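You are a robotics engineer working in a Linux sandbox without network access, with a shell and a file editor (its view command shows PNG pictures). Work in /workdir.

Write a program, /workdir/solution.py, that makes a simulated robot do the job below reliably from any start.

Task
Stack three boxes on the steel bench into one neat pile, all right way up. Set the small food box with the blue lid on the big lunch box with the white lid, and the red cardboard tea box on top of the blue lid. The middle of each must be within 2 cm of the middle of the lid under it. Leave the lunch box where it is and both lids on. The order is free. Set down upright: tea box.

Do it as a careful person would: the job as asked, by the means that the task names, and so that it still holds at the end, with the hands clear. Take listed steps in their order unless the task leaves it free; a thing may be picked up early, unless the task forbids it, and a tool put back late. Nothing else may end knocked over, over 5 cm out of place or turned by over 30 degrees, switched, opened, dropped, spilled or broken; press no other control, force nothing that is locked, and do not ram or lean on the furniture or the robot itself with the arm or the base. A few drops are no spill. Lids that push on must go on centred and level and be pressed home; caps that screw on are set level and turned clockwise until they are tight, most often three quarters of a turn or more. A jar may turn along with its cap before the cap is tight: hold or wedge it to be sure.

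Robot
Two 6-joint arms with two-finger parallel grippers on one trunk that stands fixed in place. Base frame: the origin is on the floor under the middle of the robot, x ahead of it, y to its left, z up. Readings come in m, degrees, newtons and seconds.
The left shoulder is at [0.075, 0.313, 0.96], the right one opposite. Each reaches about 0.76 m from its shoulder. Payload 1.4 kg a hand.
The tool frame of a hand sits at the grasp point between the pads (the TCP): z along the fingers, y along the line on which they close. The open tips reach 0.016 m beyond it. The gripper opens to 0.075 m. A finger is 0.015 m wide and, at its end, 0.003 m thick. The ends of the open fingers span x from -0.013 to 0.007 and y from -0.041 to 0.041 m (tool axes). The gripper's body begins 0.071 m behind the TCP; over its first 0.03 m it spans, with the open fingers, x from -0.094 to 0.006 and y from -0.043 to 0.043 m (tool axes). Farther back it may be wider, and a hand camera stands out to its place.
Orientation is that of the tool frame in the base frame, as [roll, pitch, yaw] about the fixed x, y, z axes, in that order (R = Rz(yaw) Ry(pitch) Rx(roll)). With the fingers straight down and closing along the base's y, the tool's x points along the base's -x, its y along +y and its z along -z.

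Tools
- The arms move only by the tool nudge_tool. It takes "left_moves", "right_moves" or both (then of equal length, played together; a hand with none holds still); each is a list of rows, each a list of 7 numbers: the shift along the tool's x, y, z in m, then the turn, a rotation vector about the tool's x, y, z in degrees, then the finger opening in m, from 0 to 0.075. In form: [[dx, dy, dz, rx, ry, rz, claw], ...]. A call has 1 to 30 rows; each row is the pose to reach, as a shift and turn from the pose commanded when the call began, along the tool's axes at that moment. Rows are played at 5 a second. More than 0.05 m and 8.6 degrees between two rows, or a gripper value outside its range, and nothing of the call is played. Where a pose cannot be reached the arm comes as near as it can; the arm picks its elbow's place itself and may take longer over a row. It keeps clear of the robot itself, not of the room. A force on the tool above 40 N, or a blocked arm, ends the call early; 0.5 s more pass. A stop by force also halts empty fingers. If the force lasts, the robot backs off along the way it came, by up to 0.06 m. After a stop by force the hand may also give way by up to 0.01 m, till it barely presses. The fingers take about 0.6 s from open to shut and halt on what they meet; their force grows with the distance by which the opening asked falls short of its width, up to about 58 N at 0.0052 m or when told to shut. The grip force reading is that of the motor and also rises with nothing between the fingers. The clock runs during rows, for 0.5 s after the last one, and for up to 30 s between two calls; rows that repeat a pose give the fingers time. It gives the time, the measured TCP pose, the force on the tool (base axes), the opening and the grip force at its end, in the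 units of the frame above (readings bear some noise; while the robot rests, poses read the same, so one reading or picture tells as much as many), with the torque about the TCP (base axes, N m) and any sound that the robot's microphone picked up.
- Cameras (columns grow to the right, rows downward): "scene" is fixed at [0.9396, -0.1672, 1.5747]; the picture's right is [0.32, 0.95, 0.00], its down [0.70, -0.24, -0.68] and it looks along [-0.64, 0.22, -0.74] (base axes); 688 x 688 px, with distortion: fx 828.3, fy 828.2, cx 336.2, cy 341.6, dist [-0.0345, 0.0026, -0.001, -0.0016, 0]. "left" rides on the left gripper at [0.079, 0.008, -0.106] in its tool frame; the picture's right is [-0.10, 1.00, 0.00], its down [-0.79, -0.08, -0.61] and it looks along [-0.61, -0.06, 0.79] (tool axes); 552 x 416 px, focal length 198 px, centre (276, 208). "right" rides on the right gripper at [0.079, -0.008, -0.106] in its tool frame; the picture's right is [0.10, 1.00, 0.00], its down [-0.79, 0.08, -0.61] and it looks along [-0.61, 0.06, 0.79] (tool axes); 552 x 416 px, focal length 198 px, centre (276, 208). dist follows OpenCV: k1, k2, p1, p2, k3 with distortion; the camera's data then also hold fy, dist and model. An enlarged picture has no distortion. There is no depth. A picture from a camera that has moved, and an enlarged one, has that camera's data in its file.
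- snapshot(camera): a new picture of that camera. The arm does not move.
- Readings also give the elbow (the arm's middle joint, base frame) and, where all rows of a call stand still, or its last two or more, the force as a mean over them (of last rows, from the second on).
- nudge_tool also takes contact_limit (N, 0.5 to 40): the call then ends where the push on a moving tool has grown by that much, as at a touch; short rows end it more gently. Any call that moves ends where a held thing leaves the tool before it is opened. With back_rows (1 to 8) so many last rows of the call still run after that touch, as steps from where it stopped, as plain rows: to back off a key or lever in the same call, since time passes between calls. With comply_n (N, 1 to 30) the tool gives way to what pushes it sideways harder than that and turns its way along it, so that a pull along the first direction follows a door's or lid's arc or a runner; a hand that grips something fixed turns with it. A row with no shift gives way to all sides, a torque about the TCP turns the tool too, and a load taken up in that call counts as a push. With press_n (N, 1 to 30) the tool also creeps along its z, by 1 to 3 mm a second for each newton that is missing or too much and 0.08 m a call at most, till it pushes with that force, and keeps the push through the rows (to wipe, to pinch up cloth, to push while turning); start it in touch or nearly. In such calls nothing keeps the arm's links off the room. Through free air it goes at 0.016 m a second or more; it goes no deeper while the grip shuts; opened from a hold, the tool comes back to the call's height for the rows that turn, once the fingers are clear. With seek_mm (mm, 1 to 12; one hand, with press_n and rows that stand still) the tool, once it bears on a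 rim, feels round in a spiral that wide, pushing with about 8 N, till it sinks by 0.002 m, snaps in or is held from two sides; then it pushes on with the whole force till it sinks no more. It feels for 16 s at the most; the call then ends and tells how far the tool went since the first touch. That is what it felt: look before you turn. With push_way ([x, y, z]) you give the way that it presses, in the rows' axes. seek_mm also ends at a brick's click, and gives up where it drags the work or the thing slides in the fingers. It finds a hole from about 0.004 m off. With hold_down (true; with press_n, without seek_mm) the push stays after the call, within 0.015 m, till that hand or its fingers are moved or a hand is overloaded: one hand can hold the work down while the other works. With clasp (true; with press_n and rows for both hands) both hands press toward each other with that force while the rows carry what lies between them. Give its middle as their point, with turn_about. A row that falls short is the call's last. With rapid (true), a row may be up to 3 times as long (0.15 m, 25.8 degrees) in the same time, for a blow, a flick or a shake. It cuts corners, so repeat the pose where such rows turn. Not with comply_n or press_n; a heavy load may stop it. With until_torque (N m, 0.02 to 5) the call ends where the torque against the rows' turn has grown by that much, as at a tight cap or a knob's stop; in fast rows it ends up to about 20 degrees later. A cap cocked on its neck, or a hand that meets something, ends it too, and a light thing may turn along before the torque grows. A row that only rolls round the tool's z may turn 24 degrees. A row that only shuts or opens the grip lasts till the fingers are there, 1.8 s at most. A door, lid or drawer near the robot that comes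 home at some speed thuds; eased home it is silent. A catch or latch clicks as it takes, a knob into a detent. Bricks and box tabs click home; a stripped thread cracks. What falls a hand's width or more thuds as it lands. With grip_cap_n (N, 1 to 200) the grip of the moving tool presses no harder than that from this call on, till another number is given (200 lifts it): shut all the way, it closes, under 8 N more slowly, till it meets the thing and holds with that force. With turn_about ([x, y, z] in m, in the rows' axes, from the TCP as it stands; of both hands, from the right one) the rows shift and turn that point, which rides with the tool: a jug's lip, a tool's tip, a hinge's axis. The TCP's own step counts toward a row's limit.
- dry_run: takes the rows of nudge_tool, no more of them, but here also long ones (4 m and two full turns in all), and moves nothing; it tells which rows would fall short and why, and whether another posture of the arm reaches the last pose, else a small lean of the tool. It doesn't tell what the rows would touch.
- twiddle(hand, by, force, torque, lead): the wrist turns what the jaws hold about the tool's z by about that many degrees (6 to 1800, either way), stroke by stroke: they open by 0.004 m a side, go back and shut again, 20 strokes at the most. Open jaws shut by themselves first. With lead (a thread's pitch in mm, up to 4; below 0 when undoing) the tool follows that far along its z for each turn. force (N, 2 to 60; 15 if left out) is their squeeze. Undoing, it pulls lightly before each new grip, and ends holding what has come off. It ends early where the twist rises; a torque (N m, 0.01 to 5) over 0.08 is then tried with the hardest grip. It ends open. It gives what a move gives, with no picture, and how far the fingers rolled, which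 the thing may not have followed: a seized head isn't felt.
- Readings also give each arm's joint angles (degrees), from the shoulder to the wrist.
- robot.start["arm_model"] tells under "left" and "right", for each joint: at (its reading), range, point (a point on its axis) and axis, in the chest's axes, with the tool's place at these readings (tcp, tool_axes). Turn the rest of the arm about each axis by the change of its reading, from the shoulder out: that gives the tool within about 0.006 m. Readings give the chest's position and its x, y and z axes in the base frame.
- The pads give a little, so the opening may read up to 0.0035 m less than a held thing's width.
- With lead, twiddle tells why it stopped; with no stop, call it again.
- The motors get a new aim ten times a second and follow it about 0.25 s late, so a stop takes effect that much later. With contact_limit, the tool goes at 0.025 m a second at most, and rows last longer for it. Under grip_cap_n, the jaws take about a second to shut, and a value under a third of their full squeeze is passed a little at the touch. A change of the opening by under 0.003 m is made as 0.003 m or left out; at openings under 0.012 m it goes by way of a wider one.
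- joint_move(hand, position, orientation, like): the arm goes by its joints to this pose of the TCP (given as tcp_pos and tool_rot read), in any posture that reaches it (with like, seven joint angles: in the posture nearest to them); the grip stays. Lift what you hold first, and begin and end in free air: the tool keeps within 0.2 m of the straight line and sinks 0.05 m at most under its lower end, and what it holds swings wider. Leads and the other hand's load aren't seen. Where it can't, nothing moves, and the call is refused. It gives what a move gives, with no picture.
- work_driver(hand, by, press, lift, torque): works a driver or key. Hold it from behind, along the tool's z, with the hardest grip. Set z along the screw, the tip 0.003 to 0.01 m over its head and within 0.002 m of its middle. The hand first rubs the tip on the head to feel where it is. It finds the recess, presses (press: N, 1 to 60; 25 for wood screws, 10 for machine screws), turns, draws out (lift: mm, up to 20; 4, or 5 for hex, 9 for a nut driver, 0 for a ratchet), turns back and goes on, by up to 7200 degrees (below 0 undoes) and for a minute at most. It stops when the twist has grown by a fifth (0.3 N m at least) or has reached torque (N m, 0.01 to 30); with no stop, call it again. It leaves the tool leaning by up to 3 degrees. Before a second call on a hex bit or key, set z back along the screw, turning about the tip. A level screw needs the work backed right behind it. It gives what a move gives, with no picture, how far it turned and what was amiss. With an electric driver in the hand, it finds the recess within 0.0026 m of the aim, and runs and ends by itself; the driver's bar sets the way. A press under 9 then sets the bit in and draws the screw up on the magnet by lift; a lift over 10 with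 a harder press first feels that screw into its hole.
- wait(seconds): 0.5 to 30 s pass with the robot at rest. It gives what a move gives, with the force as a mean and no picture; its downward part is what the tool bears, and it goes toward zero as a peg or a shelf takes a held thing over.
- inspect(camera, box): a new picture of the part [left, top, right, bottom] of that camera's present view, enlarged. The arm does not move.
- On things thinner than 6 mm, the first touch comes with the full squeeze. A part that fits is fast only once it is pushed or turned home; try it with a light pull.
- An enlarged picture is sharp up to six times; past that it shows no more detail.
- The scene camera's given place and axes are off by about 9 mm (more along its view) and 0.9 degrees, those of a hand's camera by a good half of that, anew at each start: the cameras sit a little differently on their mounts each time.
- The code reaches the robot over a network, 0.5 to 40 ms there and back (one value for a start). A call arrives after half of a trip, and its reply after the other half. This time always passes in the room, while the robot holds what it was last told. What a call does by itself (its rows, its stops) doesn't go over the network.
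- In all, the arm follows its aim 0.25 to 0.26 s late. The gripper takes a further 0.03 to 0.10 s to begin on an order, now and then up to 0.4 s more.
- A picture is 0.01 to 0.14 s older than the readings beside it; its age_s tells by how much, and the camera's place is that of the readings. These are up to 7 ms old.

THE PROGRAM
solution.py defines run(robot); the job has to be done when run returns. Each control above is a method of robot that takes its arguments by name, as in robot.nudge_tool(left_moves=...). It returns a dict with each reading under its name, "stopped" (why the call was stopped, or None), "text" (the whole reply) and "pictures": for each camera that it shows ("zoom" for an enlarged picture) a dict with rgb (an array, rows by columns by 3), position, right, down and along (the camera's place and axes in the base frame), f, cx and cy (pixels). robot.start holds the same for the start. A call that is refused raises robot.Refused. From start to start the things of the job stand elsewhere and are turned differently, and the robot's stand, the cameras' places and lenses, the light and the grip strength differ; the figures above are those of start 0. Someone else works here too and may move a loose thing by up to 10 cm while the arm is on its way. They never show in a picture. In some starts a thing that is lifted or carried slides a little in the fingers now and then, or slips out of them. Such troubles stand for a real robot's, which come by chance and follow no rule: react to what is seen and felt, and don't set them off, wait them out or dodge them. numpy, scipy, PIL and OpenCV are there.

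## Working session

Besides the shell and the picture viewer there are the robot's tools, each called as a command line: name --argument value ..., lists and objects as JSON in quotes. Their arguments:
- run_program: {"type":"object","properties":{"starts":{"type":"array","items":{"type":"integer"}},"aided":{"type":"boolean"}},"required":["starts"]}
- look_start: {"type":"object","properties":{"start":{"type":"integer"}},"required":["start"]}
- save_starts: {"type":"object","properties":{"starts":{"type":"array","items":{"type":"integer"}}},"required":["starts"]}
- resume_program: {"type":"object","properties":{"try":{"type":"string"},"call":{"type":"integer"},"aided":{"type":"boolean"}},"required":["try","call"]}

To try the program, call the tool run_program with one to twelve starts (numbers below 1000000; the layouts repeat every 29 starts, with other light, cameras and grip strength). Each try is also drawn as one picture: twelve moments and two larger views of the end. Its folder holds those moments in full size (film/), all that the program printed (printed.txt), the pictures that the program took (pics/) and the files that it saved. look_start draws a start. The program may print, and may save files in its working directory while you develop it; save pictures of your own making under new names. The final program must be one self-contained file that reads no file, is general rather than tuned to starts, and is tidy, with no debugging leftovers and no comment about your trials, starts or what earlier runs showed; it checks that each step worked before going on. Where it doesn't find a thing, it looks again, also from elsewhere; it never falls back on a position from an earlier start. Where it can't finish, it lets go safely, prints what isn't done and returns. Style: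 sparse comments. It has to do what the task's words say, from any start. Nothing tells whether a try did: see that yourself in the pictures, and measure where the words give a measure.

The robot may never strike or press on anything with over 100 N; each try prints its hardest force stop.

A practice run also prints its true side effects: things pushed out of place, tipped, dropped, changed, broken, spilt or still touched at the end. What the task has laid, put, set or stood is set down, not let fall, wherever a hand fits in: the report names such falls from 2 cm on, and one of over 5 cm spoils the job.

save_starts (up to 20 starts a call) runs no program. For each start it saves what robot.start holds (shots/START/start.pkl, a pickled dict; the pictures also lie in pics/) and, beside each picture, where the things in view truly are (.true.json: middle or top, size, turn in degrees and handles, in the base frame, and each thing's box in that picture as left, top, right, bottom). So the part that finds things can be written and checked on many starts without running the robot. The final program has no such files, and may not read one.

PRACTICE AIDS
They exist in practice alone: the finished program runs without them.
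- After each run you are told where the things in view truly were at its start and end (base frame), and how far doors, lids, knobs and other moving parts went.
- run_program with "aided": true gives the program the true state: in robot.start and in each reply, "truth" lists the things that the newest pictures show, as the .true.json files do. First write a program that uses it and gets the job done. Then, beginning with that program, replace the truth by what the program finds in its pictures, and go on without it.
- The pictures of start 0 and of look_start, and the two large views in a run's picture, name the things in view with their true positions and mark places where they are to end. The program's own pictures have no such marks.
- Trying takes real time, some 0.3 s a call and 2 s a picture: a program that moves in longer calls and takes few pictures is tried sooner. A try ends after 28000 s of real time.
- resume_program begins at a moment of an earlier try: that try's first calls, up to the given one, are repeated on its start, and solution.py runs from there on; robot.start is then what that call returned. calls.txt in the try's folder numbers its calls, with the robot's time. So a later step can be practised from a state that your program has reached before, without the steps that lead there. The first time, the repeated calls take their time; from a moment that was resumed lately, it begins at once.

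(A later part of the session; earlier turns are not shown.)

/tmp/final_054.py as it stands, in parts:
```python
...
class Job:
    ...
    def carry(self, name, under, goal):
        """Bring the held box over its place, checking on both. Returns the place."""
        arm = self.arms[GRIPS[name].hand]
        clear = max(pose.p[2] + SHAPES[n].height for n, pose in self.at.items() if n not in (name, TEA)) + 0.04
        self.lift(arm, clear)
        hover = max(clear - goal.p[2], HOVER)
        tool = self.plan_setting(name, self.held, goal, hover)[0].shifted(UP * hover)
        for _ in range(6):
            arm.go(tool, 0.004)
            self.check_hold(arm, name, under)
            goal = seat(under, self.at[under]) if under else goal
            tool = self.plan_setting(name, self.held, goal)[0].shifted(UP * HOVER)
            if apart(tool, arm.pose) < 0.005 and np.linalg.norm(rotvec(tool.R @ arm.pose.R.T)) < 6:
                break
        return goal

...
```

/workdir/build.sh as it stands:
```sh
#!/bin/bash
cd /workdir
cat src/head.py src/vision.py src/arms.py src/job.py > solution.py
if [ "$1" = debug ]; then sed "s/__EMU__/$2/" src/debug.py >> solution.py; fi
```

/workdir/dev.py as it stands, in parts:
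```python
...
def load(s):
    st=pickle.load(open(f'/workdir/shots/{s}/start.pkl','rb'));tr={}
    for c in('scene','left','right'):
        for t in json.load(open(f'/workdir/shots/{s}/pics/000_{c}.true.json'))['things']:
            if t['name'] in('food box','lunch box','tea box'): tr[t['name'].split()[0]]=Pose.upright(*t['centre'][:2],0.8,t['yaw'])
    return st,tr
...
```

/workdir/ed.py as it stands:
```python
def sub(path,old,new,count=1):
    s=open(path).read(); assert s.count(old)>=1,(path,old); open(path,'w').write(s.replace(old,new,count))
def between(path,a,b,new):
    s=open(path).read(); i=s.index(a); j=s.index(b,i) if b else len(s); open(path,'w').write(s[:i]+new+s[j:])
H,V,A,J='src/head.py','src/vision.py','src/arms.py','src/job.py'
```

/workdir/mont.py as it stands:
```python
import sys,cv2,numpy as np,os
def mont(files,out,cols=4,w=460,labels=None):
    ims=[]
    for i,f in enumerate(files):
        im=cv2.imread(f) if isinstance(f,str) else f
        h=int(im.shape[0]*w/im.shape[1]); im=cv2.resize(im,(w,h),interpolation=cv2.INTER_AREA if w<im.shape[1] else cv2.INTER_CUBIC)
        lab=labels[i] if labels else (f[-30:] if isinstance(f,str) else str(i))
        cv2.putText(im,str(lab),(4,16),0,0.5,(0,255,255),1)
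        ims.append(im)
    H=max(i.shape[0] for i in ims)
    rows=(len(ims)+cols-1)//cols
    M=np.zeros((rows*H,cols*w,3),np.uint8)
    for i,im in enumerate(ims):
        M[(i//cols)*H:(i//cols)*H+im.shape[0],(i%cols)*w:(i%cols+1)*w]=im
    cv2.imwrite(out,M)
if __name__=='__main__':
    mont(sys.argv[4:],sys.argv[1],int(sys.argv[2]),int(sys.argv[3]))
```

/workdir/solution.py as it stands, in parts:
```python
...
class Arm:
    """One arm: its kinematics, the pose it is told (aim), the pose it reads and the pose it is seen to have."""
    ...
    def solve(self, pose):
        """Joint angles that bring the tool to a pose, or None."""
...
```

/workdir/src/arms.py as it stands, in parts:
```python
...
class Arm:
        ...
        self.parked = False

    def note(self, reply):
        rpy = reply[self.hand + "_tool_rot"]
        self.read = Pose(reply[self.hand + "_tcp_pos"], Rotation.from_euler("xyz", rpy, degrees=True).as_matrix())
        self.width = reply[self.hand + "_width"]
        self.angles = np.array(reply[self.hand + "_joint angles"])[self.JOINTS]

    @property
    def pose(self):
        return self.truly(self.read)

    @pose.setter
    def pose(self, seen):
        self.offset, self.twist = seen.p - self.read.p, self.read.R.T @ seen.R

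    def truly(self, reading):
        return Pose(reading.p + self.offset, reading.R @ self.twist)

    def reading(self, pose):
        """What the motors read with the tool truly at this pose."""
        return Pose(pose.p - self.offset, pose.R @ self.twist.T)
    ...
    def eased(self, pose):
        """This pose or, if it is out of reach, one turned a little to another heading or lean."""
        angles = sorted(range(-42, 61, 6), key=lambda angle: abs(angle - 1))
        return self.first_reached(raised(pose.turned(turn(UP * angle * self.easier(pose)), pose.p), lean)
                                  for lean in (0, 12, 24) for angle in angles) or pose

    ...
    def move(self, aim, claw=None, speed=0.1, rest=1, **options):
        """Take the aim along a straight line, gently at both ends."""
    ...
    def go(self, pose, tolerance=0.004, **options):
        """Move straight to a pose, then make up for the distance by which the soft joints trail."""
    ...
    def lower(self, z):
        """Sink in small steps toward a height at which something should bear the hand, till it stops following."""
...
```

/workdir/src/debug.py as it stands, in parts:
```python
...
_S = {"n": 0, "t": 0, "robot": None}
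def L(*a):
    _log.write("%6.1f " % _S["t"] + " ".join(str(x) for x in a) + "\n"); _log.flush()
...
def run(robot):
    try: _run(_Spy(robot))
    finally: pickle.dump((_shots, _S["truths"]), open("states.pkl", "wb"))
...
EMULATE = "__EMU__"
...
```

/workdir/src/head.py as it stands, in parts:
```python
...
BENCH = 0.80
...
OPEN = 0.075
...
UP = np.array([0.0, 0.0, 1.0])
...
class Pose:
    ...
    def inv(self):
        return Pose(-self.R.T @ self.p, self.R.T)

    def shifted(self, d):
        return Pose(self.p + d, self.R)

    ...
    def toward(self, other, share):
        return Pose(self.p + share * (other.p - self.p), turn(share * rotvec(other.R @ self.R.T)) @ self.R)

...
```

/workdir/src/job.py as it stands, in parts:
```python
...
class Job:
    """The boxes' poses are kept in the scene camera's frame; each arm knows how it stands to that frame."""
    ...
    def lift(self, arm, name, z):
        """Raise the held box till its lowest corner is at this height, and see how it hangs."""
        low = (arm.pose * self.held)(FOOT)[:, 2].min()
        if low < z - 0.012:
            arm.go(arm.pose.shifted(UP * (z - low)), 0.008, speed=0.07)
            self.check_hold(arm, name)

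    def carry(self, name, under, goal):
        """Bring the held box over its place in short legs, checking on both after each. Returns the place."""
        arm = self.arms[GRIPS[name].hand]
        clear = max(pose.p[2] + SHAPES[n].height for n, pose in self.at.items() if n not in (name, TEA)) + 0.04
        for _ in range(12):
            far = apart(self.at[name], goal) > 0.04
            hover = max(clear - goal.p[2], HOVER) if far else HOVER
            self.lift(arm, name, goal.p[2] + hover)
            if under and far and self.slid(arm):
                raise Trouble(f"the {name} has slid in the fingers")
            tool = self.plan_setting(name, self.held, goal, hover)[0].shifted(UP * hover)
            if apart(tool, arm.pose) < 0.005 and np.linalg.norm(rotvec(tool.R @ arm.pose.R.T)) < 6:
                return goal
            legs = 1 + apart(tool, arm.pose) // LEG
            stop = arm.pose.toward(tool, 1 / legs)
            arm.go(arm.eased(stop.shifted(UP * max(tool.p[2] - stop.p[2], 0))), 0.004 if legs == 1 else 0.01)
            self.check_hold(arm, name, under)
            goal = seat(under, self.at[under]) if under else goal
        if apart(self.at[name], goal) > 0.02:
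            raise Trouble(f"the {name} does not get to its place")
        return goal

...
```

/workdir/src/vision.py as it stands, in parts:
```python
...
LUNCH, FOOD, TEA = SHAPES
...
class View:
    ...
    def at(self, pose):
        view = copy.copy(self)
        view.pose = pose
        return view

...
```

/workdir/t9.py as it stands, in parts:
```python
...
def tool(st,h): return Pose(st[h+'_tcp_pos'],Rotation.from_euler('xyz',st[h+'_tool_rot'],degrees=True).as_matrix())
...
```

run_program --starts '[5025,5024,5029,5030]' --aided true

```text
start 5025: the program ran to its end; ended at 155 s after 171 calls; force stops 0; side effects: none; picture: runs/058_start5025/film.png
truly, at the start (base frame, m): food box middle [0.48, 0.27, 0.83], turned -90.0 degrees; lid middle [0.49, 0.04, 0.861], turned -90.0 degrees; tea box middle [0.481, -0.25, 0.839], turned 0.0 degrees; lid middle [0.48, 0.27, 0.859], turned -90.0 degrees; handleless tea cup middle [0.635, -0.285, 0.839], turned -90.0 degrees; lunch box middle [0.49, 0.04, 0.831], turned -90.0 degrees; tumbler middle [0.65, -0.2, 0.846], turned -90.0 degrees; teapot lid middle [0.67, -0.408, 0.903], turned 80.0 degrees; teapot middle [0.67, -0.41, 0.847], turned 80.0 degrees; mug middle [0.65, -0.075, 0.847], turned -70.0 degrees; sponge middle [0.67, 0.365, 0.816]
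truly, at the end (base frame, m): food box middle [0.491, 0.038, 0.896], turned -89.0 degrees; lid middle [0.49, 0.04, 0.861], turned -90.0 degrees; tea box middle [0.49, 0.042, 0.973], turned 91.0 degrees; lid middle [0.491, 0.038, 0.925], turned -89.0 degrees
truly, parts that move: toaster browning dial turns from 0 (shut) to 250 (open) degrees: 100 at the start, 100 to 100 on the way, 100 at the end; toaster cancel button slides from 0 (shut) to 2 (open) mm: -0 at the start, -0 to -0 on the way, -0 at the end; top bench unit drawer slides from 0 (shut) to 605 (open) mm: 0 at the start, 0 to 0 on the way, 0 at the end; kettle switch turns from 0 (shut) to 14 (open) degrees: 0 at the start, 0 to 0 on the way, 0 at the end; toaster lever slides from 0 (shut) to 76 (open) mm: -0 at the start, -0 to -0 on the way, -0 at the end
Done: the food box stands on the lunch box, 4 mm from the middle.
Done: the tea box stands on the food box, 8 mm from the middle.

start 5024: the program ran to its end; ended at 139 s after 147 calls; force stops 0; side effects: none; picture: runs/058_start5024/film.png
truly, at the start (base frame, m): food box middle [0.48, 0.22, 0.83], turned -90.0 degrees; lid middle [0.49, -0.01, 0.861], turned -90.0 degrees; tea box middle [0.479, -0.185, 0.839], turned 0.0 degrees; lid middle [0.48, 0.22, 0.859], turned -90.0 degrees; handleless tea cup middle [0.635, -0.335, 0.839], turned -90.0 degrees; tumbler middle [0.65, -0.25, 0.846], turned -90.0 degrees; lunch box middle [0.49, -0.01, 0.831], turned -90.0 degrees; mug middle [0.65, -0.125, 0.847], turned -70.0 degrees; teapot lid middle [0.67, -0.458, 0.903], turned 80.0 degrees; teapot middle [0.67, -0.46, 0.847], turned 80.0 degrees; top bench unit drawer middle [0.647, -0.022, 0.688], slid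 to 0.0 (shut 0.0, open 0.605); mug middle [0.71, -0.01, 0.847], turned -120.0 degrees
truly, at the end (base frame, m): food box middle [0.492, -0.011, 0.896], turned -89.0 degrees; lid middle [0.49, -0.01, 0.861], turned -90.0 degrees; tea box middle [0.496, -0.005, 0.973], turned 86.0 degrees; lid middle [0.492, -0.011, 0.925], turned -89.0 degrees
truly, parts that move: top bench unit drawer slides from 0 (shut) to 605 (open) mm: 0 at the start, 0 to 0 on the way, 0 at the end; second bench unit drawer slides from 0 (shut) to 605 (open) mm: 0 at the start, 0 to 0 on the way, 0 at the end; toaster browning dial turns from 0 (shut) to 250 (open) degrees: 100 at the start, 100 to 100 on the way, 100 at the end; toaster lever slides from 0 (shut) to 76 (open) mm: -0 at the start, -0 to -0 on the way, -0 at the end; toaster cancel button slides from 0 (shut) to 2 (open) mm: -0 at the start, -0 to -0 on the way, -0 at the end; kettle lid turns from 0 (shut) to 82 (open) degrees: -0 at the start, -0 to -0 on the way, -0 at the end
Done: the food box stands on the lunch box, 2 mm from the middle.
Done: the tea box stands on the food box, 3 mm from the middle.

start 5029: the program ran to its end; ended at 137 s after 144 calls; force stops 0; side effects: none; picture: runs/058_start5029/film.png
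truly, at the start (base frame, m): food box middle [0.53, 0.27, 0.83], turned -90.0 degrees; lid middle [0.54, 0.04, 0.861], turned -90.0 degrees; tea box middle [0.49, -0.176, 0.839], turned 0.0 degrees; lid middle [0.53, 0.27, 0.859], turned -90.0 degrees; handleless tea cup middle [0.685, -0.285, 0.839], turned -90.0 degrees; tumbler middle [0.7, -0.2, 0.846], turned -90.0 degrees; teapot lid middle [0.72, -0.408, 0.903], turned 80.0 degrees; teapot middle [0.72, -0.41, 0.847], turned 80.0 degrees; lunch box middle [0.54, 0.04, 0.831], turned -90.0 degrees; mug middle [0.7, -0.075, 0.847], turned -70.0 degrees
truly, at the end (base frame, m): food box middle [0.544, 0.04, 0.896], turned -91.0 degrees; lid middle [0.54, 0.04, 0.861], turned -90.0 degrees; tea box middle [0.545, 0.046, 0.973], turned 88.0 degrees; lid middle [0.544, 0.04, 0.925], turned -91.0 degrees
truly, parts that move: top bench unit drawer slides from 0 (shut) to 605 (open) mm: 0 at the start, 0 to 0 on the way, 0 at the end; second bench unit drawer slides from 0 (shut) to 605 (open) mm: 0 at the start, 0 to 0 on the way, 0 at the end; toaster browning dial turns from 0 (shut) to 250 (open) degrees: 100 at the start, 100 to 100 on the way, 100 at the end; toaster lever slides from 0 (shut) to 76 (open) mm: -0 at the start, -0 to -0 on the way, -0 at the end; toaster cancel button slides from 0 (shut) to 2 (open) mm: -0 at the start, -0 to -0 on the way, -0 at the end; kettle switch turns from 0 (shut) to 14 (open) degrees: 0 at the start, 0 to 0 on the way, 0 at the end; kettle lid turns from 0 (shut) to 82 (open) degrees: -0 at the start, -0 to -0 on the way, -0 at the end
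Done: the food box stands on the lunch box, 4 mm from the middle.
Done: the tea box stands on the food box, 4 mm from the middle.

start 5030: the program ran to its end; ended at 138 s after 139 calls; force stops 0; side effects: none; picture: runs/058_start5030/film.png
truly, at the start (base frame, m): food box middle [0.43, 0.22, 0.83], turned -90.0 degrees; lid middle [0.44, -0.01, 0.861], turned -90.0 degrees; tea box middle [0.366, -0.186, 0.839], turned 0.0 degrees; lid middle [0.43, 0.22, 0.859], turned -90.0 degrees; handleless tea cup middle [0.585, -0.335, 0.839], turned -90.0 degrees; tumbler middle [0.6, -0.25, 0.846], turned -90.0 degrees; teapot lid middle [0.62, -0.458, 0.903], turned 80.0 degrees; mug middle [0.6, -0.125, 0.847], turned -70.0 degrees; teapot middle [0.62, -0.46, 0.847], turned 80.0 degrees; lunch box middle [0.44, -0.01, 0.831], turned -90.0 degrees; toaster browning dial middle [0.697, -0.24, 0.838], turned to 100.0 degrees (shut 0.0, open 250.0); sponge middle [0.62, 0.315, 0.816]; top bench unit drawer middle [0.597, -0.022, 0.688], slid to 0.0 (shut 0.0, open 0.605); measuring jug middle [0.8, -0.385, 0.862], turned 10.0 degrees; mug middle [0.66, -0.01, 0.847], turned -120.0 degrees; toaster lever middle [0.806, -0.21, 0.926], slid to -0.0 (shut 0.0, open 0.076)
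truly, at the end (base frame, m): food box middle [0.444, -0.011, 0.896], turned -89.0 degrees; lid middle [0.44, -0.01, 0.861], turned -90.0 degrees; tea box middle [0.442, -0.006, 0.973], turned 90.0 degrees; lid middle [0.444, -0.011, 0.925], turned -89.0 degrees; teapot lid middle [0.62, -0.458, 0.903], turned 80.0 degrees
truly, parts that move: toaster browning dial turns from 0 (shut) to 250 (open) degrees: 100 at the start, 100 to 100 on the way, 100 at the end; top bench unit drawer slides from 0 (shut) to 605 (open) mm: 0 at the start, 0 to 0 on the way, 0 at the end; toaster lever slides from 0 (shut) to 76 (open) mm: -0 at the start, -0 to -0 on the way, -0 at the end; second bench unit drawer slides from 0 (shut) to 605 (open) mm: 0 at the start, 0 to 0 on the way, 0 at the end; kettle switch turns from 0 (shut) to 14 (open) degrees: 0 at the start, 0 to 0 on the way, 0 at the end; toaster cancel button slides from 0 (shut) to 2 (open) mm: -0 at the start, -0 to -0 on the way, -0 at the end; kettle lid turns from 0 (shut) to 82 (open) degrees: -0 at the start, -0 to -0 on the way, -0 at the end
Done: the food box stands on the lunch box, 2 mm from the middle.
Done: the tea box stands on the food box, 5 mm from the middle.
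```

```bash
cd /workdir && for s in 5025 5030; do echo == $s; awk '/picked/{f=1} /set down/{f=0} f' runs/058_start$s/log.txt | grep -a "picked\|held\|  go\|TEXT\|STOP" | sed 's/  */ /g; s/\[ /[/g; s/ box//g' | cut -c1-230; done
```

```text
== 5025
 36.0 picked food w 0.0177 q [-21. 36. 0. 155. -86. 39. 75.]
 37.5 go l 1 calls [0.432 0.295 0.896] miss [2. -0. 3.] lag [0. 1. 7.] w 0.0164 F [2.4, -0.6, -5.0]
 37.5 held food q [0.61 0.74 0.84 0.78 0. ] #6 w 0.0164 drot [4.3 -0.2 2.1] dp [-1. 1. 2.] => [0.482 0.297 0.826] y-92.4 t8.1 err [14. 26. -10.] 
 40.5 go l 1 calls [0.431 0.295 0.983] miss [2. -0. 4.] lag [2. 1. 11.] w 0.0164 F [0.7, 0.2, -4.3]
 40.5 held food q [0.72 0.74 0.82 0.79 0. ] #9 w 0.0164 drot [4.2 -1. 2.1] dp [-4. 1. 1.] => [0.477 0.298 0.913] y-91.9 t9.0 err [12. 26. -10.] 
 43.0 go l 1 calls [0.433 0.22 0.984] miss [-2. -3. -1.] lag [-0. -1. 10.] w 0.0164 F [2.9, 0.8, -1.8]
 43.0 held food q [0.73 0.73 0.81 0.84 0. ] #12 w 0.0164 drot [3.8 -0.7 2.2] dp [-4. 0. 3.] => [0.477 0.227 0.911] y-91.9 t12.0 err [10. 28. -13.] RELERR [1. 3. -0.] tilt 12/12
 45.0 go l 1 calls [0.428 0.222 0.991] miss [3. -1. 2.] lag [3. -1. 13.] w 0.0164 F [0.5, 1.0, -4.1]
 45.0 held food q [0.73 0.73 0.82 0.83 0. ] #15 w 0.0164 drot [2.9 -1.1 2.1] dp [-4. 0. 2.] => [0.472 0.23 0.918] y-92.0 t14.7 err [12. 30. -14.] 
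 48.4 go l 2 calls [0.43 0.171 0.979] miss [2. -1. 8.] lag [4. -2. 15.] w 0.0164 F [1.5, 1.1, -3.7]
 48.4 held food q [0.7 0.75 0.81 0.74 0. ] #18 w 0.0164 drot [3.3 -1.5 1.9] dp [-7. 0. 2.] => [0.472 0.177 0.903] y-91.4 t13.9 err [10. 28. -19.] RELERR [2. 5. -4.] tilt 14/14
 50.7 go l 1 calls [0.428 0.168 0.997] miss [0. 0. -1.] lag [3. -1. 14.] w 0.0164 F [1.9, 0.8, -3.5]
 50.7 held food q [0.74 0.69 0.79 0.83 0. ] #21 w 0.0164 drot [3.2 -1.3 1.6] dp [-5. 0. 3.] => [0.467 0.177 0.924] y-91.7 t17.0 err [10. 30. -18.] 
 54.1 go l 2 calls [0.429 0.115 0.981] miss [2. 1. 9.] lag [3. -2. 15.] w 0.0164 F [1.1, -0.2, -3.3]
 54.1 held food q [0.73 0.75 0.78 0.74 0. ] #24 w 0.0164 drot [3.2 -1.4 2.2] dp [-4. 0. 4.] => [0.474 0.123 0.907] y-91.5 t14.6 err [9. 30. -20.] RELERR [1. 2. -3.] tilt 15/15
 56.4 go l 1 calls [0.43 0.115 0.997] miss [-1. 1. 1.] lag [2. -1. 16.] w 0.0164 F [1.4, 0.1, -4.7]
 56.4 held food q [0.73 0.79 0.83 0.79 0. ] #27 w 0.0164 drot [3.8 -1.6 2.3] dp [-4. 0. 4.] => [0.471 0.123 0.924] y-91.6 t16.8 err [9. 30. -19.] 
 61.1 go l 3 calls [0.434 0.062 0.983] miss [-0. 1. -1.] lag [2. -2. 19.] w 0.0164 F [1.0, 1.3, -5.8]
 61.1 held food q [0.74 0.8 0.7 0.68 0. ] #30 w 0.0164 drot [3.8 -0.8 2.6] dp [-5. 0. 5.] => [0.486 0.065 0.913] y-91.0 t9.9 err [9. 28. -20.] RELERR [0. 1. -2.] tilt 10/10
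 107.2 picked tea w 0.0635 q [10. 13. 0. 138. -18. 98. 8.]
 109.5 go r 2 calls [0.456 -0.231 0.859] miss [-0. -0. 2.] lag [11. 1. 16.] w 0.0635 F [-0.1, -0.2, -3.8]
 109.5 held tea q [0.6 0.68 0.61 0.82 0.58] #37 w 0.0635 drot [0.5 -2.5 1. ] dp [-7. -0. -5.] => [0.482 -0.228 0.822] y-0.3 t2.8 err [-1. 20. -10.] 
 113.5 go r 1 calls [0.455 -0.229 1.013] miss [2. 0. -2.] lag [5. 1. 14.] w 0.0635 F [-1.6, 0.0, -3.6]
 113.5 held tea q [0.63 0.74 0.55 0.81 0.77] #40 w 0.0635 drot [-0.6 -3.9 1.5] dp [-3. 0. -1.] => [0.478 -0.23 0.978] y0.3 t4.6 err [-1. 18. -5.] 
 116.1 go r 1 calls [0.462 -0.166 1.022] miss [3. 1. -6.] lag [6. 3. 8.] w 0.0635 F [-1.6, -0.5, -1.0]
 116.1 held tea q [0.74 0.7 0.62 0.84 0.87] #43 w 0.0635 drot [-0.4 -3.5 1.1] dp [-3. 0. -0.] => [0.484 -0.159 0.983] y20.5 t5.5 err [1. 17. -4.] RELERR [1. -2. 1.] tilt 6/6
 119.9 go r 2 calls [0.473 -0.1 1.019] miss [-1. -0. 0.] lag [5. 4. 8.] w 0.0635 F [-4.5, -2.1, -3.0]
 119.9 held tea q [0.72 0.52 0.71 0.73 0.78] #46 w 0.0635 drot [-0.6 -3.4 1.7] dp [-1. 0. 0.] => [0.489 -0.085 0.979] y40.8 t5.9 err [1. 17. -1.] RELERR [-1. -3. 2.] tilt 6/6
 123.7 go r 2 calls [0.483 -0.032 1.017] miss [-0. -1. 0.] lag [3. 5. 8.] w 0.0635 F [-5.6, -2.2, -4.7]
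 123.7 held tea q [0.74 0.06 0.68 0.87 0.45] #49 w 0.0635 drot [0.2 -0.6 0.9] dp [-3. -0. -0.] => [0.494 -0.011 0.973] y62.3 t6.6 err [3. 17. -3.] RELERR [0. -2. 2.] tilt 7/7
 127.8 go r 2 calls [0.495 0.035 1.013] miss [-1. -1. -1.] lag [-1. 4. 4.] w 0.0635 F [-7.5, -2.8, -5.1]
 127.8 held tea q [0.76 0.28 0.56 0.16 0.74] #52 w 0.0635 drot [0.3 4. 0.2] dp [1. -0. 2.] => [0.498 0.056 0.968] y89.6 t5.9 err [8. 18. -4.] RELERR [2. -3. 1.] tilt 6/6
 131.0 go r 2 calls [0.492 0.033 0.996] miss [1. 1. 2.] lag [0. 2. 14.] w 0.0635 F [-2.8, 0.2, -3.5]
 131.0 held tea q [0.56 0.31 0.53 0.37 0.69] #55 w 0.0635 drot [1.6 1. -1.5] dp [3. 0. 1.] => [0.49 0.061 0.951] y90.5 t1.6 err [6. 21. -4.] RELERR [2. -4. 2.] tilt 2/1
== 5030
 35.0 picked food w 0.0173 q [-13. 30. 0. 160. -78. 41. 71.]
 36.5 go l 1 calls [0.361 0.223 0.903] miss [4. -0. 2.] lag [2. 1. 6.] w 0.0163 F [2.1, 0.1, -3.3]
 36.5 held food q [0.71 0.68 0.84 0.72 0. ] #6 w 0.0163 drot [3.2 3.4 1.7] dp [-5. 0. 6.] => [0.415 0.222 0.833] y-97.1 t11.3 err [-23. 2. 2.] 
 39.5 go l 1 calls [0.362 0.222 0.987] miss [2. 0. 6.] lag [4. 1. 11.] w 0.0163 F [-0.9, -1.3, -3.4]
 39.5 held food q [0.69 0.71 0.79 0.61 0. ] #9 w 0.0163 drot [3.4 3.5 1.9] dp [-3. 0. 5.] => [0.409 0.222 0.918] y-96.1 t12.7 err [-24. 2. 2.] 
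 42.0 go l 1 calls [0.363 0.148 0.99 ] miss [-1. -2. -4.] lag [2. -1. 7.] w 0.0163 F [-0.4, 0.8, 1.4]
 42.0 held food q [0.73 0.68 0.83 0.79 0. ] #12 w 0.0163 drot [4.4 5.1 1.9] dp [-5. -0. 6.] => [0.412 0.151 0.918] y-95.3 t11.5 err [-25. 4. -1.] RELERR [-3. 1. 0.] tilt 11/12
 46.1 go l 2 calls [0.365 0.07 0.984] miss [-3. 1. 2.] lag [3. -2. 15.] w 0.0163 F [0.5, 1.0, -3.4]
 46.1 held food q [0.73 0.65 0.85 0.79 0. ] #15 w 0.0163 drot [4.1 5.7 2.3] dp [-5. 0. 8.] => [0.415 0.072 0.912] y-93.3 t12.2 err [-26. 3. -2.] RELERR [-3. -1. 0.] tilt 12/13
 48.1 go l 1 calls [0.364 0.069 0.994] miss [-1. 0. 1.] lag [2. -3. 15.] w 0.0163 F [0.4, 0.2, -3.5]
 48.1 held food q [0.73 0.78 0.81 0.81 0. ] #18 w 0.0163 drot [3.2 4.9 1.5] dp [-5. -0. 5.] => [0.413 0.074 0.922] y-93.4 t15.1 err [-23. 3. -4.] 
 52.1 go l 2 calls [0.364 -0.01 0.979] miss [-1. 1. 3.] lag [3. -3. 18.] w 0.0163 F [-0.6, 1.2, -4.5]
 52.1 held food q [0.72 0.67 0.77 0.82 0.42] #21 w 0.0163 drot [4.1 4.8 2.6] dp [-5. -0. 9.] => [0.417 -0.004 0.911] y-90.2 t8.2 err [-26. 5. -5.] RELERR [-2. 1. 0.] tilt 8/9
 94.3 picked tea w 0.0643 q [30. -5. 0. 150. -3. 109. 23.]
 96.6 go r 2 calls [0.321 -0.187 0.863] miss [-2. -1. -3.] lag [7. 3. 7.] w 0.0643 F [-0.9, -1.1, -2.2]
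 96.6 held tea q [0.5 0.53 0.61 0.76 0.73] #28 w 0.0643 drot [1.6 -2.3 -0.7] dp [-3. -0. -2.] => [0.351 -0.187 0.827] y0.5 t2.1 err [-19. -6. -9.] 
 100.3 go r 1 calls [0.323 -0.185 1.012] miss [2. -1. 0.] lag [5. 1. 8.] w 0.0643 F [-1.9, -1.8, -4.0]
 100.3 held tea q [0.51 0.66 0.64 0.71 0.86] #31 w 0.0643 drot [1.2 -4.4 -0.4] dp [-2. -0. -1.] => [0.348 -0.185 0.977] y0.5 t2.8 err [-18. -5. -6.] 
 103.2 go r 1 calls [0.354 -0.136 1.014] miss [4. 1. 0.] lag [7. 3. 8.] w 0.0643 F [-3.1, -0.3, -3.0]
 103.2 held tea q [0.6 0.44 0.65 0.63 0.61] #34 w 0.0643 drot [0.1 -4.6 1.1] dp [-0. -0. -1.] => [0.373 -0.123 0.975] y30.9 t3.6 err [-18. -5. -4.] RELERR [3. -2. 4.] tilt 4/5
 107.0 go r 1 calls [0.389 -0.086 1.015] miss [1. 1. -1.] lag [4. 3. 7.] w 0.0643 F [-6.9, -2.4, -5.3]
 107.0 held tea q [0.61 0.52 0.6 0.86 0.61] #37 w 0.0643 drot [0.3 -5.6 1. ] dp [-1. -0. -2.] => [0.4 -0.066 0.977] y59.5 t4.2 err [-18. -7. -2.] RELERR [3. -2. 4.] tilt 4/4
 111.9 go r 2 calls [0.427 -0.033 1.013] miss [-1. -1. -0.] lag [1. 5. 5.] w 0.0643 F [-4.5, -2.1, -4.2]
 111.9 held tea q [0.71 0.43 0.52 0.46 0.69] #40 w 0.0643 drot [1.1 -4.4 0.7] dp [-4. 0. -6.] => [0.43 -0.011 0.977] y89.5 t0.9 err [-15. -9. -6.] RELERR [3. -1. 7.] tilt 1/1
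```

```bash
cd /workdir && python - <<'E'
from ed import *
sub(A, '''    def truly(self, reading):''', '''    @property
    def stance(self):
        """The tool's place with the orientation it is told, from which a move can start without sagging anew."""
        return Pose(self.pose.p, self.truly(self.aim).R)

    def truly(self, reading):''')
sub(J, "arm.go(arm.pose.shifted(UP * (z - low)), 0.008, speed=0.07)", "arm.go(arm.stance.shifted(UP * (z - low)), 0.008, speed=0.07)")
sub(J, "stop = arm.pose.toward(tool, 1 / legs)", "stop = arm.stance.toward(tool, 1 / legs)")
sub(J, "0.004 if legs == 1 else 0.01)", "0.004 if legs == 1 else 0.008)")
E
P=runs/054_start5024/pics; ls $P | grep png | tr '\n' ' '
```

```text
000_left.png 000_right.png 000_scene.png 006_right.png 008_right.png 011_left.png 014_left.png 016_scene.png 017_scene.png 020_right.png 021_scene.png 022_right.png 025_scene.png 026_right.png 027_left.png 030_scene.png 031_right.png 032_left.png 034_scene.png 035_right.png 036_left.png 042_scene.png 043_right.png 044_left.png 049_scene.png 050_right.png 051_left.png 055_scene.png 056_right.png 057_left.png 074_scene.png 075_right.png 077_scene.png 080_left.png 084_scene.png 085_left.png 086_right.png 088_scene.png 089_left.png 090_right.png 093_scene.png 094_left.png 095_right.png 102_scene.png 103_left.png 104_right.png 112_scene.png 113_left.png 114_right.png 121_scene.png 122_left.png 123_right.png 136_scene.png 139_right.png 140_scene.png 141_right.png 
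```

```bash
cd /workdir && P=runs/054_start5024/pics; python - <<'E'
import cv2, numpy as np
P='/workdir/runs/054_start5024/pics/'
ims=[cv2.imread(P+n+'_left.png')[30:260,60:340] for n in ['080','103','113','122']]
a=np.hstack([cv2.resize(i,None,fx=1.6,fy=1.6) for i in ims])
sc=[cv2.imread(P+n+'_scene.png') for n in ['077','112','121','140']]
b=np.hstack([cv2.resize(i,(448,448)) for i in sc])
cv2.imwrite('/workdir/v/a.jpg',np.vstack([a,b]))
E
```

```text
(no output)
```

View /workdir/v/a.jpg

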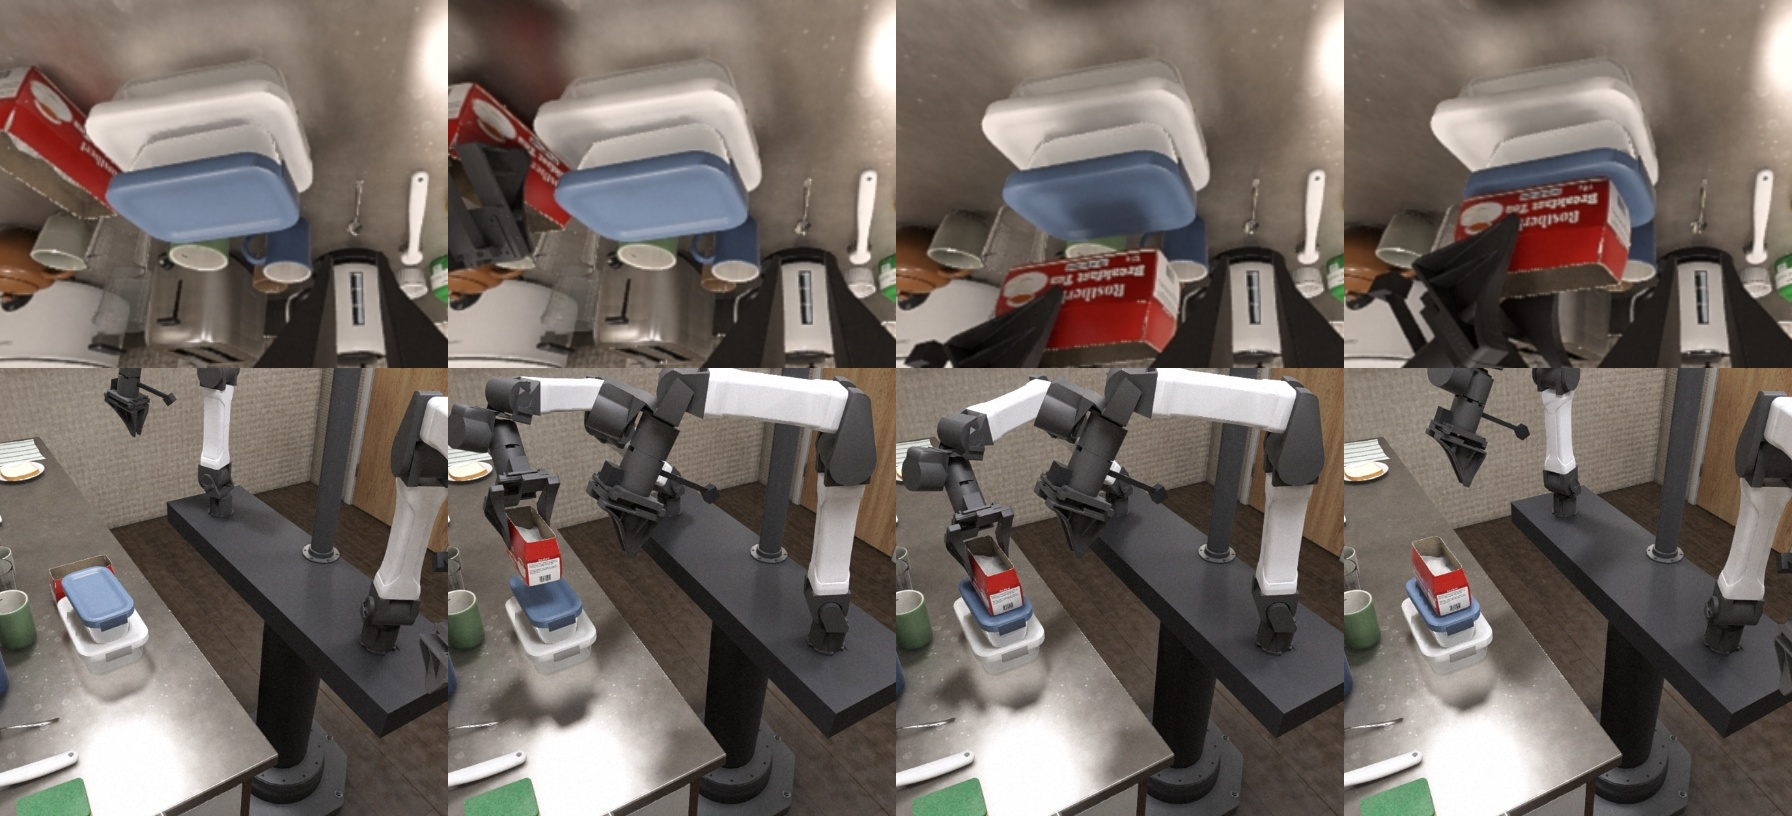

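```bash
cd /workdir && cat rep.py | head -60; sed -n 98,116p runs/054_start5024/calls.txt | tr '\n' ';'; for n in 104 114 123; do cat runs/054_start5024/pics/${n}_right.json | tr -d '\n '; echo; done
```

```text
from dev import *
import sys
def unplain(x):
    if isinstance(x,tuple) and len(x)==3 and x[0]=='pose': return Pose(x[1],x[2])
    if isinstance(x,dict): return {n:unplain(v) for n,v in x.items()}
    return x
def states(run):
    sh,tr=pickle.load(open(f'/workdir/runs/{run}/states.pkl','rb'))
    return [(t,unplain(s),n) for t,s,n in sh],tr
def pics(run): return sorted(glob.glob(f'/workdir/runs/{run}/pics/*.png'))
98 105.9 s nudge_tool;99 106.8 s nudge_tool;100 107.9 s nudge_tool;101 109.2 s nudge_tool;102 109.3 s snapshot;103 109.4 s snapshot;104 109.4 s snapshot;105 112.1 s nudge_tool;106 113.4 s nudge_tool;107 114.3 s nudge_tool;108 115.3 s nudge_tool;109 116.2 s nudge_tool;110 116.2 s snapshot;111 116.3 s snapshot;112 116.3 s snapshot;113 118.7 s nudge_tool;114 119.8 s nudge_tool;115 120.7 s nudge_tool;116 122.2 s nudge_tool;{"position":[0.3344,-0.197,0.8847],"right":[-0.0946,0.989,-0.1143],"down":[0.1494,0.1276,0.9805],"along":[0.9842,0.0757,-0.1599],"f":198.0,"cx":276.0,"cy":208.0,"age_s":0.023}
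{"position":[0.5165,-0.1615,1.0383],"right":[-0.9855,-0.1392,-0.097],"down":[-0.1129,0.1114,0.9874],"along":[-0.1267,0.984,-0.1256],"f":198.0,"cx":276.0,"cy":208.0,"age_s":0.045}
{"position":[0.5064,-0.1549,0.9894],"right":[-0.9921,-0.1207,-0.0343],"down":[-0.046,0.0954,0.9944],"along":[-0.1168,0.9881,-0.1002],"f":198.0,"cx":276.0,"cy":208.0,"age_s":0.029}
```

save_starts --starts '[5024,5025]'

```text
shots/5024: start.pkl, pics/000_scene.true.json, pics/000_right.true.json, pics/000_left.true.json
shots/5025: start.pkl, pics/000_scene.true.json, pics/000_right.true.json, pics/000_left.true.json
```

```bash
cd /workdir && cat dev.py | head -40; cat runs/054_start5024/pics/016_scene.json 2>/dev/null | tr -d '\n '; ls runs/054_start5024/pics | grep json | head -5
```

```text
import json,pickle,os,glob,time
exec(open('/workdir/src/head.py').read()+''.join(open('/workdir/src/%s.py'%n).read() for n in('vision','arms','job')))
from mont import mont
np.set_printoptions(precision=4,suppress=True,linewidth=170)
STARTS=[s for s in range(200) if os.path.exists(f'/workdir/shots/{s}/start.pkl')]
def load(s):
    st=pickle.load(open(f'/workdir/shots/{s}/start.pkl','rb'));tr={}
    for c in('scene','left','right'):
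        for t in json.load(open(f'/workdir/shots/{s}/pics/000_{c}.true.json'))['things']:
            if t['name'] in('food box','lunch box','tea box'): tr[t['name'].split()[0]]=Pose.upright(*t['centre'][:2],0.8,t['yaw'])
    return st,tr
def pic(path):
    d={k:(np.array(v) if isinstance(v,list) else v) for k,v in json.load(open(path[:-4]+'.json')).items()}
    d['rgb']=cv2.imread(path)[...,::-1];return d
def draw(view,cam,things,k=2,crop=True):
    im=cv2.resize(view.rgb[...,::-1].astype(np.uint8),None,fx=k,fy=k,interpolation=cv2.INTER_CUBIC);U=[]
    for sh,p in things:
        u=(view.project(p(sh.outline(p.inv()(cam.p),0.003)[0]),cam)+0.5)*k-0.5;U.append(u)
        for x,y in u: cv2.circle(im,(int(round(x)),int(round(y))),1,(0,255,0),-1)
    if crop:
        U=np.vstack(U);c=(U.min(0)+U.max(0))/2;h=(U.max(0)-U.min(0)).max()/2+15*k
        im=cv2.getRectSubPix(im,(int(2*h),int(2*h)),tuple(map(float,c)))
    return im
{"position":[0.6519,0.7557,1.4843],"right":[-0.8704,0.4924,0.0],"down":[0.2939,0.5194,-0.8024],"along":[-0.3951,-0.6984,-0.5968],"f":740.0,"cx":336.2,"cy":341.6,"fy":739.8,"dist":[-0.0345,0.0026,-0.001,-0.0016,0],"model":"radial","age_s":0.027}000_left.json
000_right.json
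000_scene.json
006_right.json
008_right.json
```

```bash
mkdir -p /tmp/replay && cd /workdir && cat > replay.py <<'E'
"""replay.py run [code]: run a program against the recorded pictures of a try, with made-up motion replies."""
import sys, glob, json, pickle, os
run_dir = os.path.abspath('runs/' + sys.argv[1])
code = open(sys.argv[2] if len(sys.argv) > 2 else run_dir + '/solution.py').read().split('# ---- debugging wrapper')[0]
dbg = open(sys.argv[3] if len(sys.argv) > 3 else '/workdir/src/debug.py').read()
extra = open(sys.argv[4]).read() if len(sys.argv) > 4 else ''
os.chdir('/tmp/replay'); [os.remove(f) for f in glob.glob('fit_*')]
exec(code + dbg + extra)
def pic(path):
    d = {k: (np.array(v) if isinstance(v, list) else v) for k, v in json.load(open(path[:-4] + '.json')).items()}
    d['rgb'] = cv2.imread(path)[..., ::-1]; return d
ARMS = {}
_init = Arm.__init__
def init(self, robot, hand, *a): _init(self, robot, hand, *a); ARMS[hand] = self
Arm.__init__ = init
_command = Arm.command
def command(self, control, aim, **k):
    ang = self.solve(self.truly(aim)); ang = self.angles if ang is None else ang
    w = self.claw if self.claw > 0 else (0.0165 if self.hand == 'left' else 0.064)
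    r = {'stopped': None, 'text': '', 'time_s': Fake.k, self.hand + '_tcp_pos': aim.p, self.hand + '_tool_rot': Rotation.from_matrix(aim.R).as_euler('xyz', degrees=True), self.hand + '_width': w,
         self.hand + '_joint angles': np.insert(ang, 2, 0), self.hand + '_wrist_force': 0, self.hand + '_ft_torque': 0}
    _command(self, lambda **k: r, aim)
Arm.command = command
class Fake:
    k = 0
    Refused = KeyError
    nudge_tool = joint_move = None
    def __init__(self):
        self.start = pickle.load(open('/workdir/shots/%s/start.pkl' % sys.argv[1].split('start')[1], 'rb'))
        self.files = sorted(glob.glob(run_dir + '/pics/*.png'))[3:]
    def snapshot(self, camera):
        f = self.files.pop(0); Fake.k = _S['t'] = int(os.path.basename(f)[:3])
        assert camera in f, (camera, f)
        return {'pictures': {camera: pic(f)}}
run(Fake())
E
export OMP_NUM_THREADS=1 OPENBLAS_NUM_THREADS=1; python replay.py 054_start5024 2>&1 | tail -3; grep -a "held\|survey\|watch\|locate\|home_in" /tmp/replay/log.txt | sed 's/  */ /g; s/\[ /[/g; s/ box//g' | cut -c1-220
```

```text
    assert camera in f, (camera, f)
           ^^^^^^^^^^^
AssertionError: ('scene', '/workdir/runs/054_start5024/pics/057_left.png')
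 20.0 watch right True err [-8. 16. 3.] [0.1 -2.9 2.6]
 22.0 survey lunc [0.493 0.001 0.8 ] y89.4 t0.0 | food [0.485 0.233 0.8 ] y89.3 t0.0 | tea [0.481 -0.173 0.8 ] y0.2 t0.0 offsets inf inf 
 22.0 watch right True err [-8. 16. 3.] [0.1 -2.9 2.6]
 27.0 locate food [0.485 0.233 0.8 ] y-90.7 t0.0 True err [5. 19. 4.] [0.7 0.2 -4.5]
 32.0 home_in food [0.485 0.233 0.8 ] y-90.7 t0.0 None err [6. 19. 5.] [0.6 0. -4.4]
 36.0 home_in food [0.485 0.233 0.8 ] y-90.7 t0.0 None err [8. 20. 4.] [0.5 -0.1 -4.4]
 44.0 held food q [0.62 0.83 0.83 0.8 0. ] #6 w 0.0165 drot [3.2 -1.7 2.9] dp [-5. 0. -1.] => [0.488 0.237 0.83 ] y-92.0 t8.4 err [9. 14. 2.] 
 51.0 held food q [0.77 0.78 0.76 0.74 0.65] #9 w 0.0165 drot [3.9 0.2 3.2] dp [-5. 0. 5.] => [0.482 0.003 0.914] y-91.9 t8.5 err [-1. 16. 1.] 
 51.0 watch right True err [-8. 16. 3.] [0.1 -2.9 2.6]
```

```bash
cd /workdir && sed 's/            if apart(tool, arm.pose) < 0.005 and np.linalg.norm(rotvec(tool.R @ arm.pose.R.T)) < 6:/            if arm.hand not in self.robot.files[2][-9:]:/' /tmp/final_054.py > /tmp/old.py; export OMP_NUM_THREADS=1 OPENBLAS_NUM_THREADS=1; python replay.py 054_start5024 /tmp/old.py 2>&1 | tail -3; grep -a "held\|survey\|watch\|locate\|home_in" /tmp/replay/log.txt | sed 's/  */ /g; s/\[ /[/g; s/ box//g' | cut -c1-220 | tail -14; ls /tmp/replay
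```

```text
Done: the food box stands on the lunch box, 16 mm from the middle.
Done: the tea box stands on the food box, 9 mm from the middle.
 44.0 held food q [0.62 0.83 0.83 0.8 0. ] #6 w 0.0165 drot [3.2 -1.7 2.9] dp [-5. 0. -1.] => [0.488 0.237 0.83 ] y-92.0 t8.4 err [9. 14. 2.] 
 51.0 held food q [0.77 0.78 0.76 0.74 0.65] #9 w 0.0165 drot [3.9 0.2 3.2] dp [-5. 0. 5.] => [0.482 0.003 0.914] y-91.9 t8.5 err [-1. 16. 1.] 
 57.0 held food q [0.77 0.82 0.7 0.69 0.68] #12 w 0.0165 drot [3.7 0.6 3.3] dp [-6. 0. 5.] => [0.484 0.002 0.892] y-92.0 t8.2 err [-2. 15. 1.] 
 57.0 watch right True err [-8. 16. 3.] [0.1 -2.9 2.6]
 75.0 survey lunc [0.493 0. 0.8 ] y89.2 t0.0 | food [0.493 0.004 0.866] y-88.4 t0.0 | tea [0.482 -0.171 0.8 ] y-0.4 t0.0 offsets 4 inf 
 80.0 watch left True err [-4. 9. -0.] [0.1 -1.2 -3.8]
 86.0 locate tea [0.482 -0.171 0.8 ] y-0.4 t0.0 True err [-4. 16. 3.] [-0.1 -2.7 2.7]
 90.0 home_in tea [0.482 -0.171 0.8 ] y-0.4 t0.0 None err [-5. 16. 3.] [0.2 -4.1 2.8]
 95.0 home_in tea [0.482 -0.171 0.8 ] y-0.4 t0.0 None err [-5. 17. 4.] [0.3 -4.4 2.8]
 104.0 held tea q [0.66 0.25 0.39 0.63 0.72] #19 w 0.064 drot [-0.2 2.3 0.9] dp [3. 0. -2.] => [0.478 -0.174 0.825] y-2.2 t3.8 err [-6. 13. 6.] 
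 114.0 held tea q [0.73 0.43 0.4 0. 0.74] #22 w 0.064 drot [-0.8 -2.6 -0.1] dp [1. 1. -1.] => [0.505 0.001 0.997] y91.9 t4.9 err [4. 8. 18.] 
 123.0 held tea q [0.4 0.53 0.55 0.53 0.63] #25 w 0.064 drot [-1.4 -1.8 -0.1] dp [-2. -1. 5.] => [0.488 0.003 0.935] y92.0 t1.7 err [-1. -3. 3.] 
 139.0 watch right True err [-9. 14. 4.] [0.2 -3.3 2.6]
 141.0 survey lunc [0.493 0.001 0.8 ] y89.0 t0.0 | food [0.495 0.017 0.866] y92.5 t0.0 | tea [0.49 0.009 0.934] y91.9 t0.0 offsets 16 9 
fit_000.jpg
fit_001.jpg
fit_002.jpg
fit_003.jpg
fit_004.jpg
fit_005.jpg
fit_006.jpg
fit_007.jpg
fit_008.jpg
fit_009.jpg
fit_010.jpg
fit_011.jpg
fit_012.jpg
fit_013.jpg
fit_014.jpg
fit_015.jpg
fit_016.jpg
fit_017.jpg
fit_018.jpg
fit_019.jpg
fit_020.jpg
fit_021.jpg
fit_022.jpg
fit_023.jpg
fit_024.jpg
fit_025.jpg
fit_026.jpg
log.txt
states.pkl
```

```bash
cd /workdir && python mont.py v/a.jpg 3 480 /tmp/replay/fit_02[0-5].jpg
```

```text
(no output)
```

View /workdir/v/a.jpg

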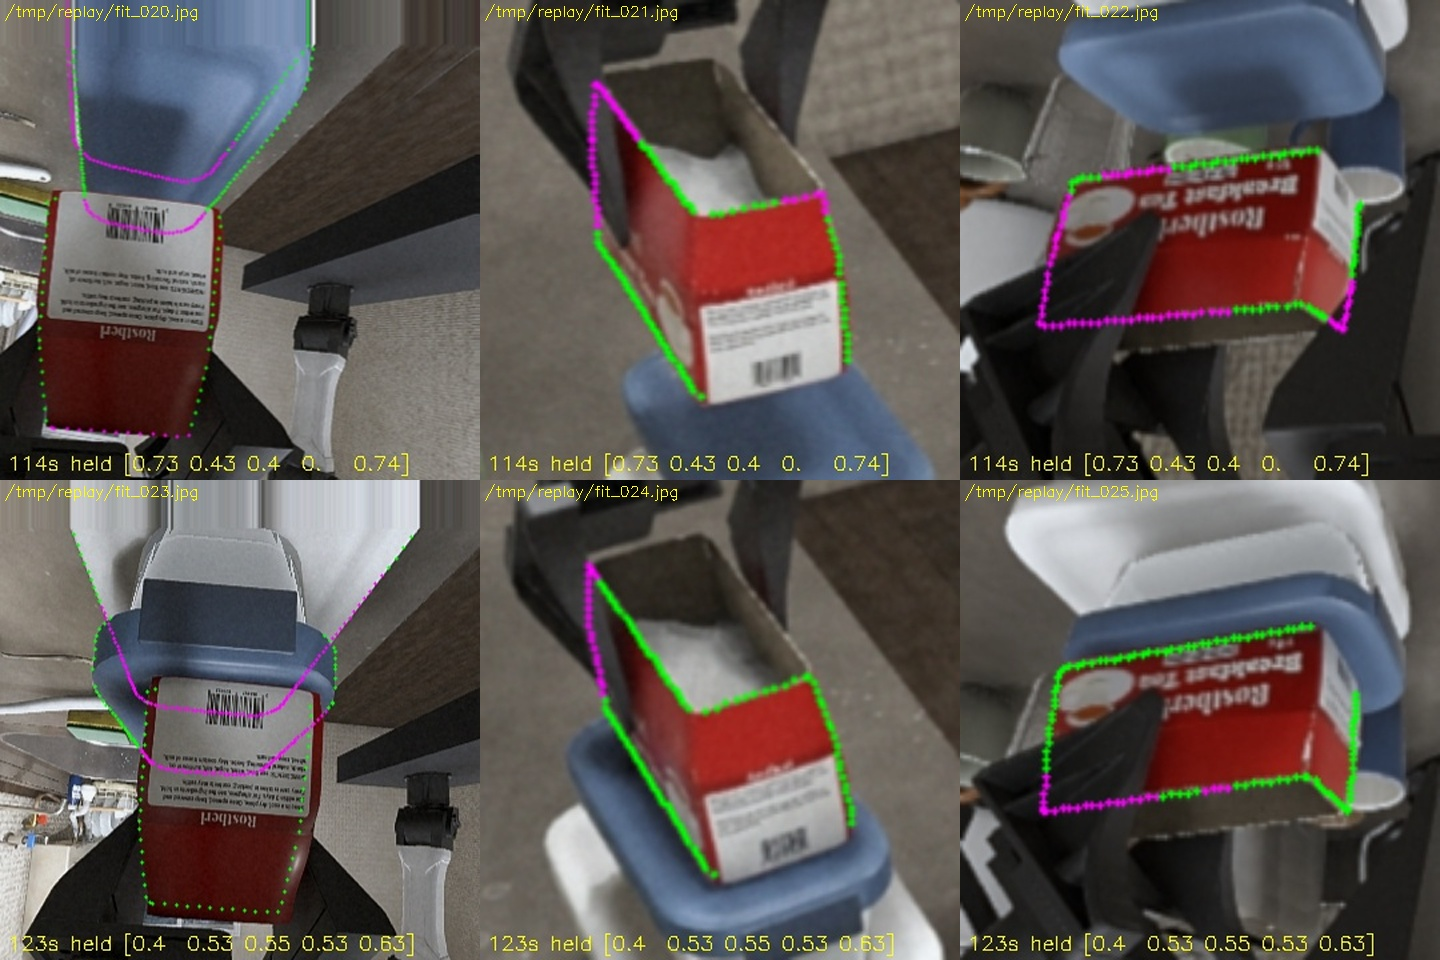

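```bash
cd /workdir && python - <<'E'
from ed import *
sub(J, '''            arm.go(arm.eased(stop.shifted(UP * max(tool.p[2] - stop.p[2], 0))), 0.004 if legs == 1 else 0.008)
''', '''            stop.p[2] = max(stop.p[2], tool.p[2], arm.pose.p[2] - 0.02)
            arm.go(arm.eased(stop), 0.004 if legs == 1 else 0.008)
''')
s = open('src/debug.py').read()
s += '''
if EMULATE in ("slide", "lateslide"):
    _lift, _check, _slid = Job.lift, Job.check_hold, Job.slid
    def lift(self, arm, name, z):
        if name == TEA and not _S.get("slid") and z > 0.9:
            _S["slid"] = arm.pose.p.copy()
            rng = np.random.default_rng(int(np.asarray(self.robot.start["pictures"]["scene"]["rgb"]).sum()))
            d = rng.uniform(0.028, 0.042); L("EMULATE slide", d)
            arm.lower(BENCH + self.held.inv().p[2]); arm.move(arm.aim, OPEN, rest=4)
            arm.go(Pose(np.append(arm.pose.p[:2], BENCH + self.held.inv().p[2] + d), arm.pose.R), 0.002, speed=0.04); arm.move(arm.aim, 0.0, rest=7)
            _S["blind"] = EMULATE == "lateslide"
        _S["slid"] = _S.get("slid") is not None and _S.get("slid") is not False and (_S.setdefault("from", arm.pose.p.copy()) is not None) if name == TEA and z > 0.9 else _S.get("slid")
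        return _lift(self, arm, name, z)
    def check(self, arm, name, under=None):
        if _S.get("blind") and np.linalg.norm((arm.pose.p - _S["from"])[:2]) < 0.1:
            self.at[name] = arm.pose * self.held; return
        _S["blind"] = False
        return _check(self, arm, name, under)
    Job.lift, Job.check_hold, Job.slid = lift, check, lambda self, arm: not _S.get("blind") and _slid(self, arm)
'''
s = s.replace('''            _S["slid"] = arm.pose.p.copy()
''', '''            _S["slid"], _S["from"] = True, arm.pose.p.copy()
''').replace('''        _S["slid"] = _S.get("slid") is not None and _S.get("slid") is not False and (_S.setdefault("from", arm.pose.p.copy()) is not None) if name == TEA and z > 0.9 else _S.get("slid")
''', '')
open('src/debug.py', 'w').write(s)
E
./build.sh debug slide; python -c "import solution"
```

```text
(no output)
```

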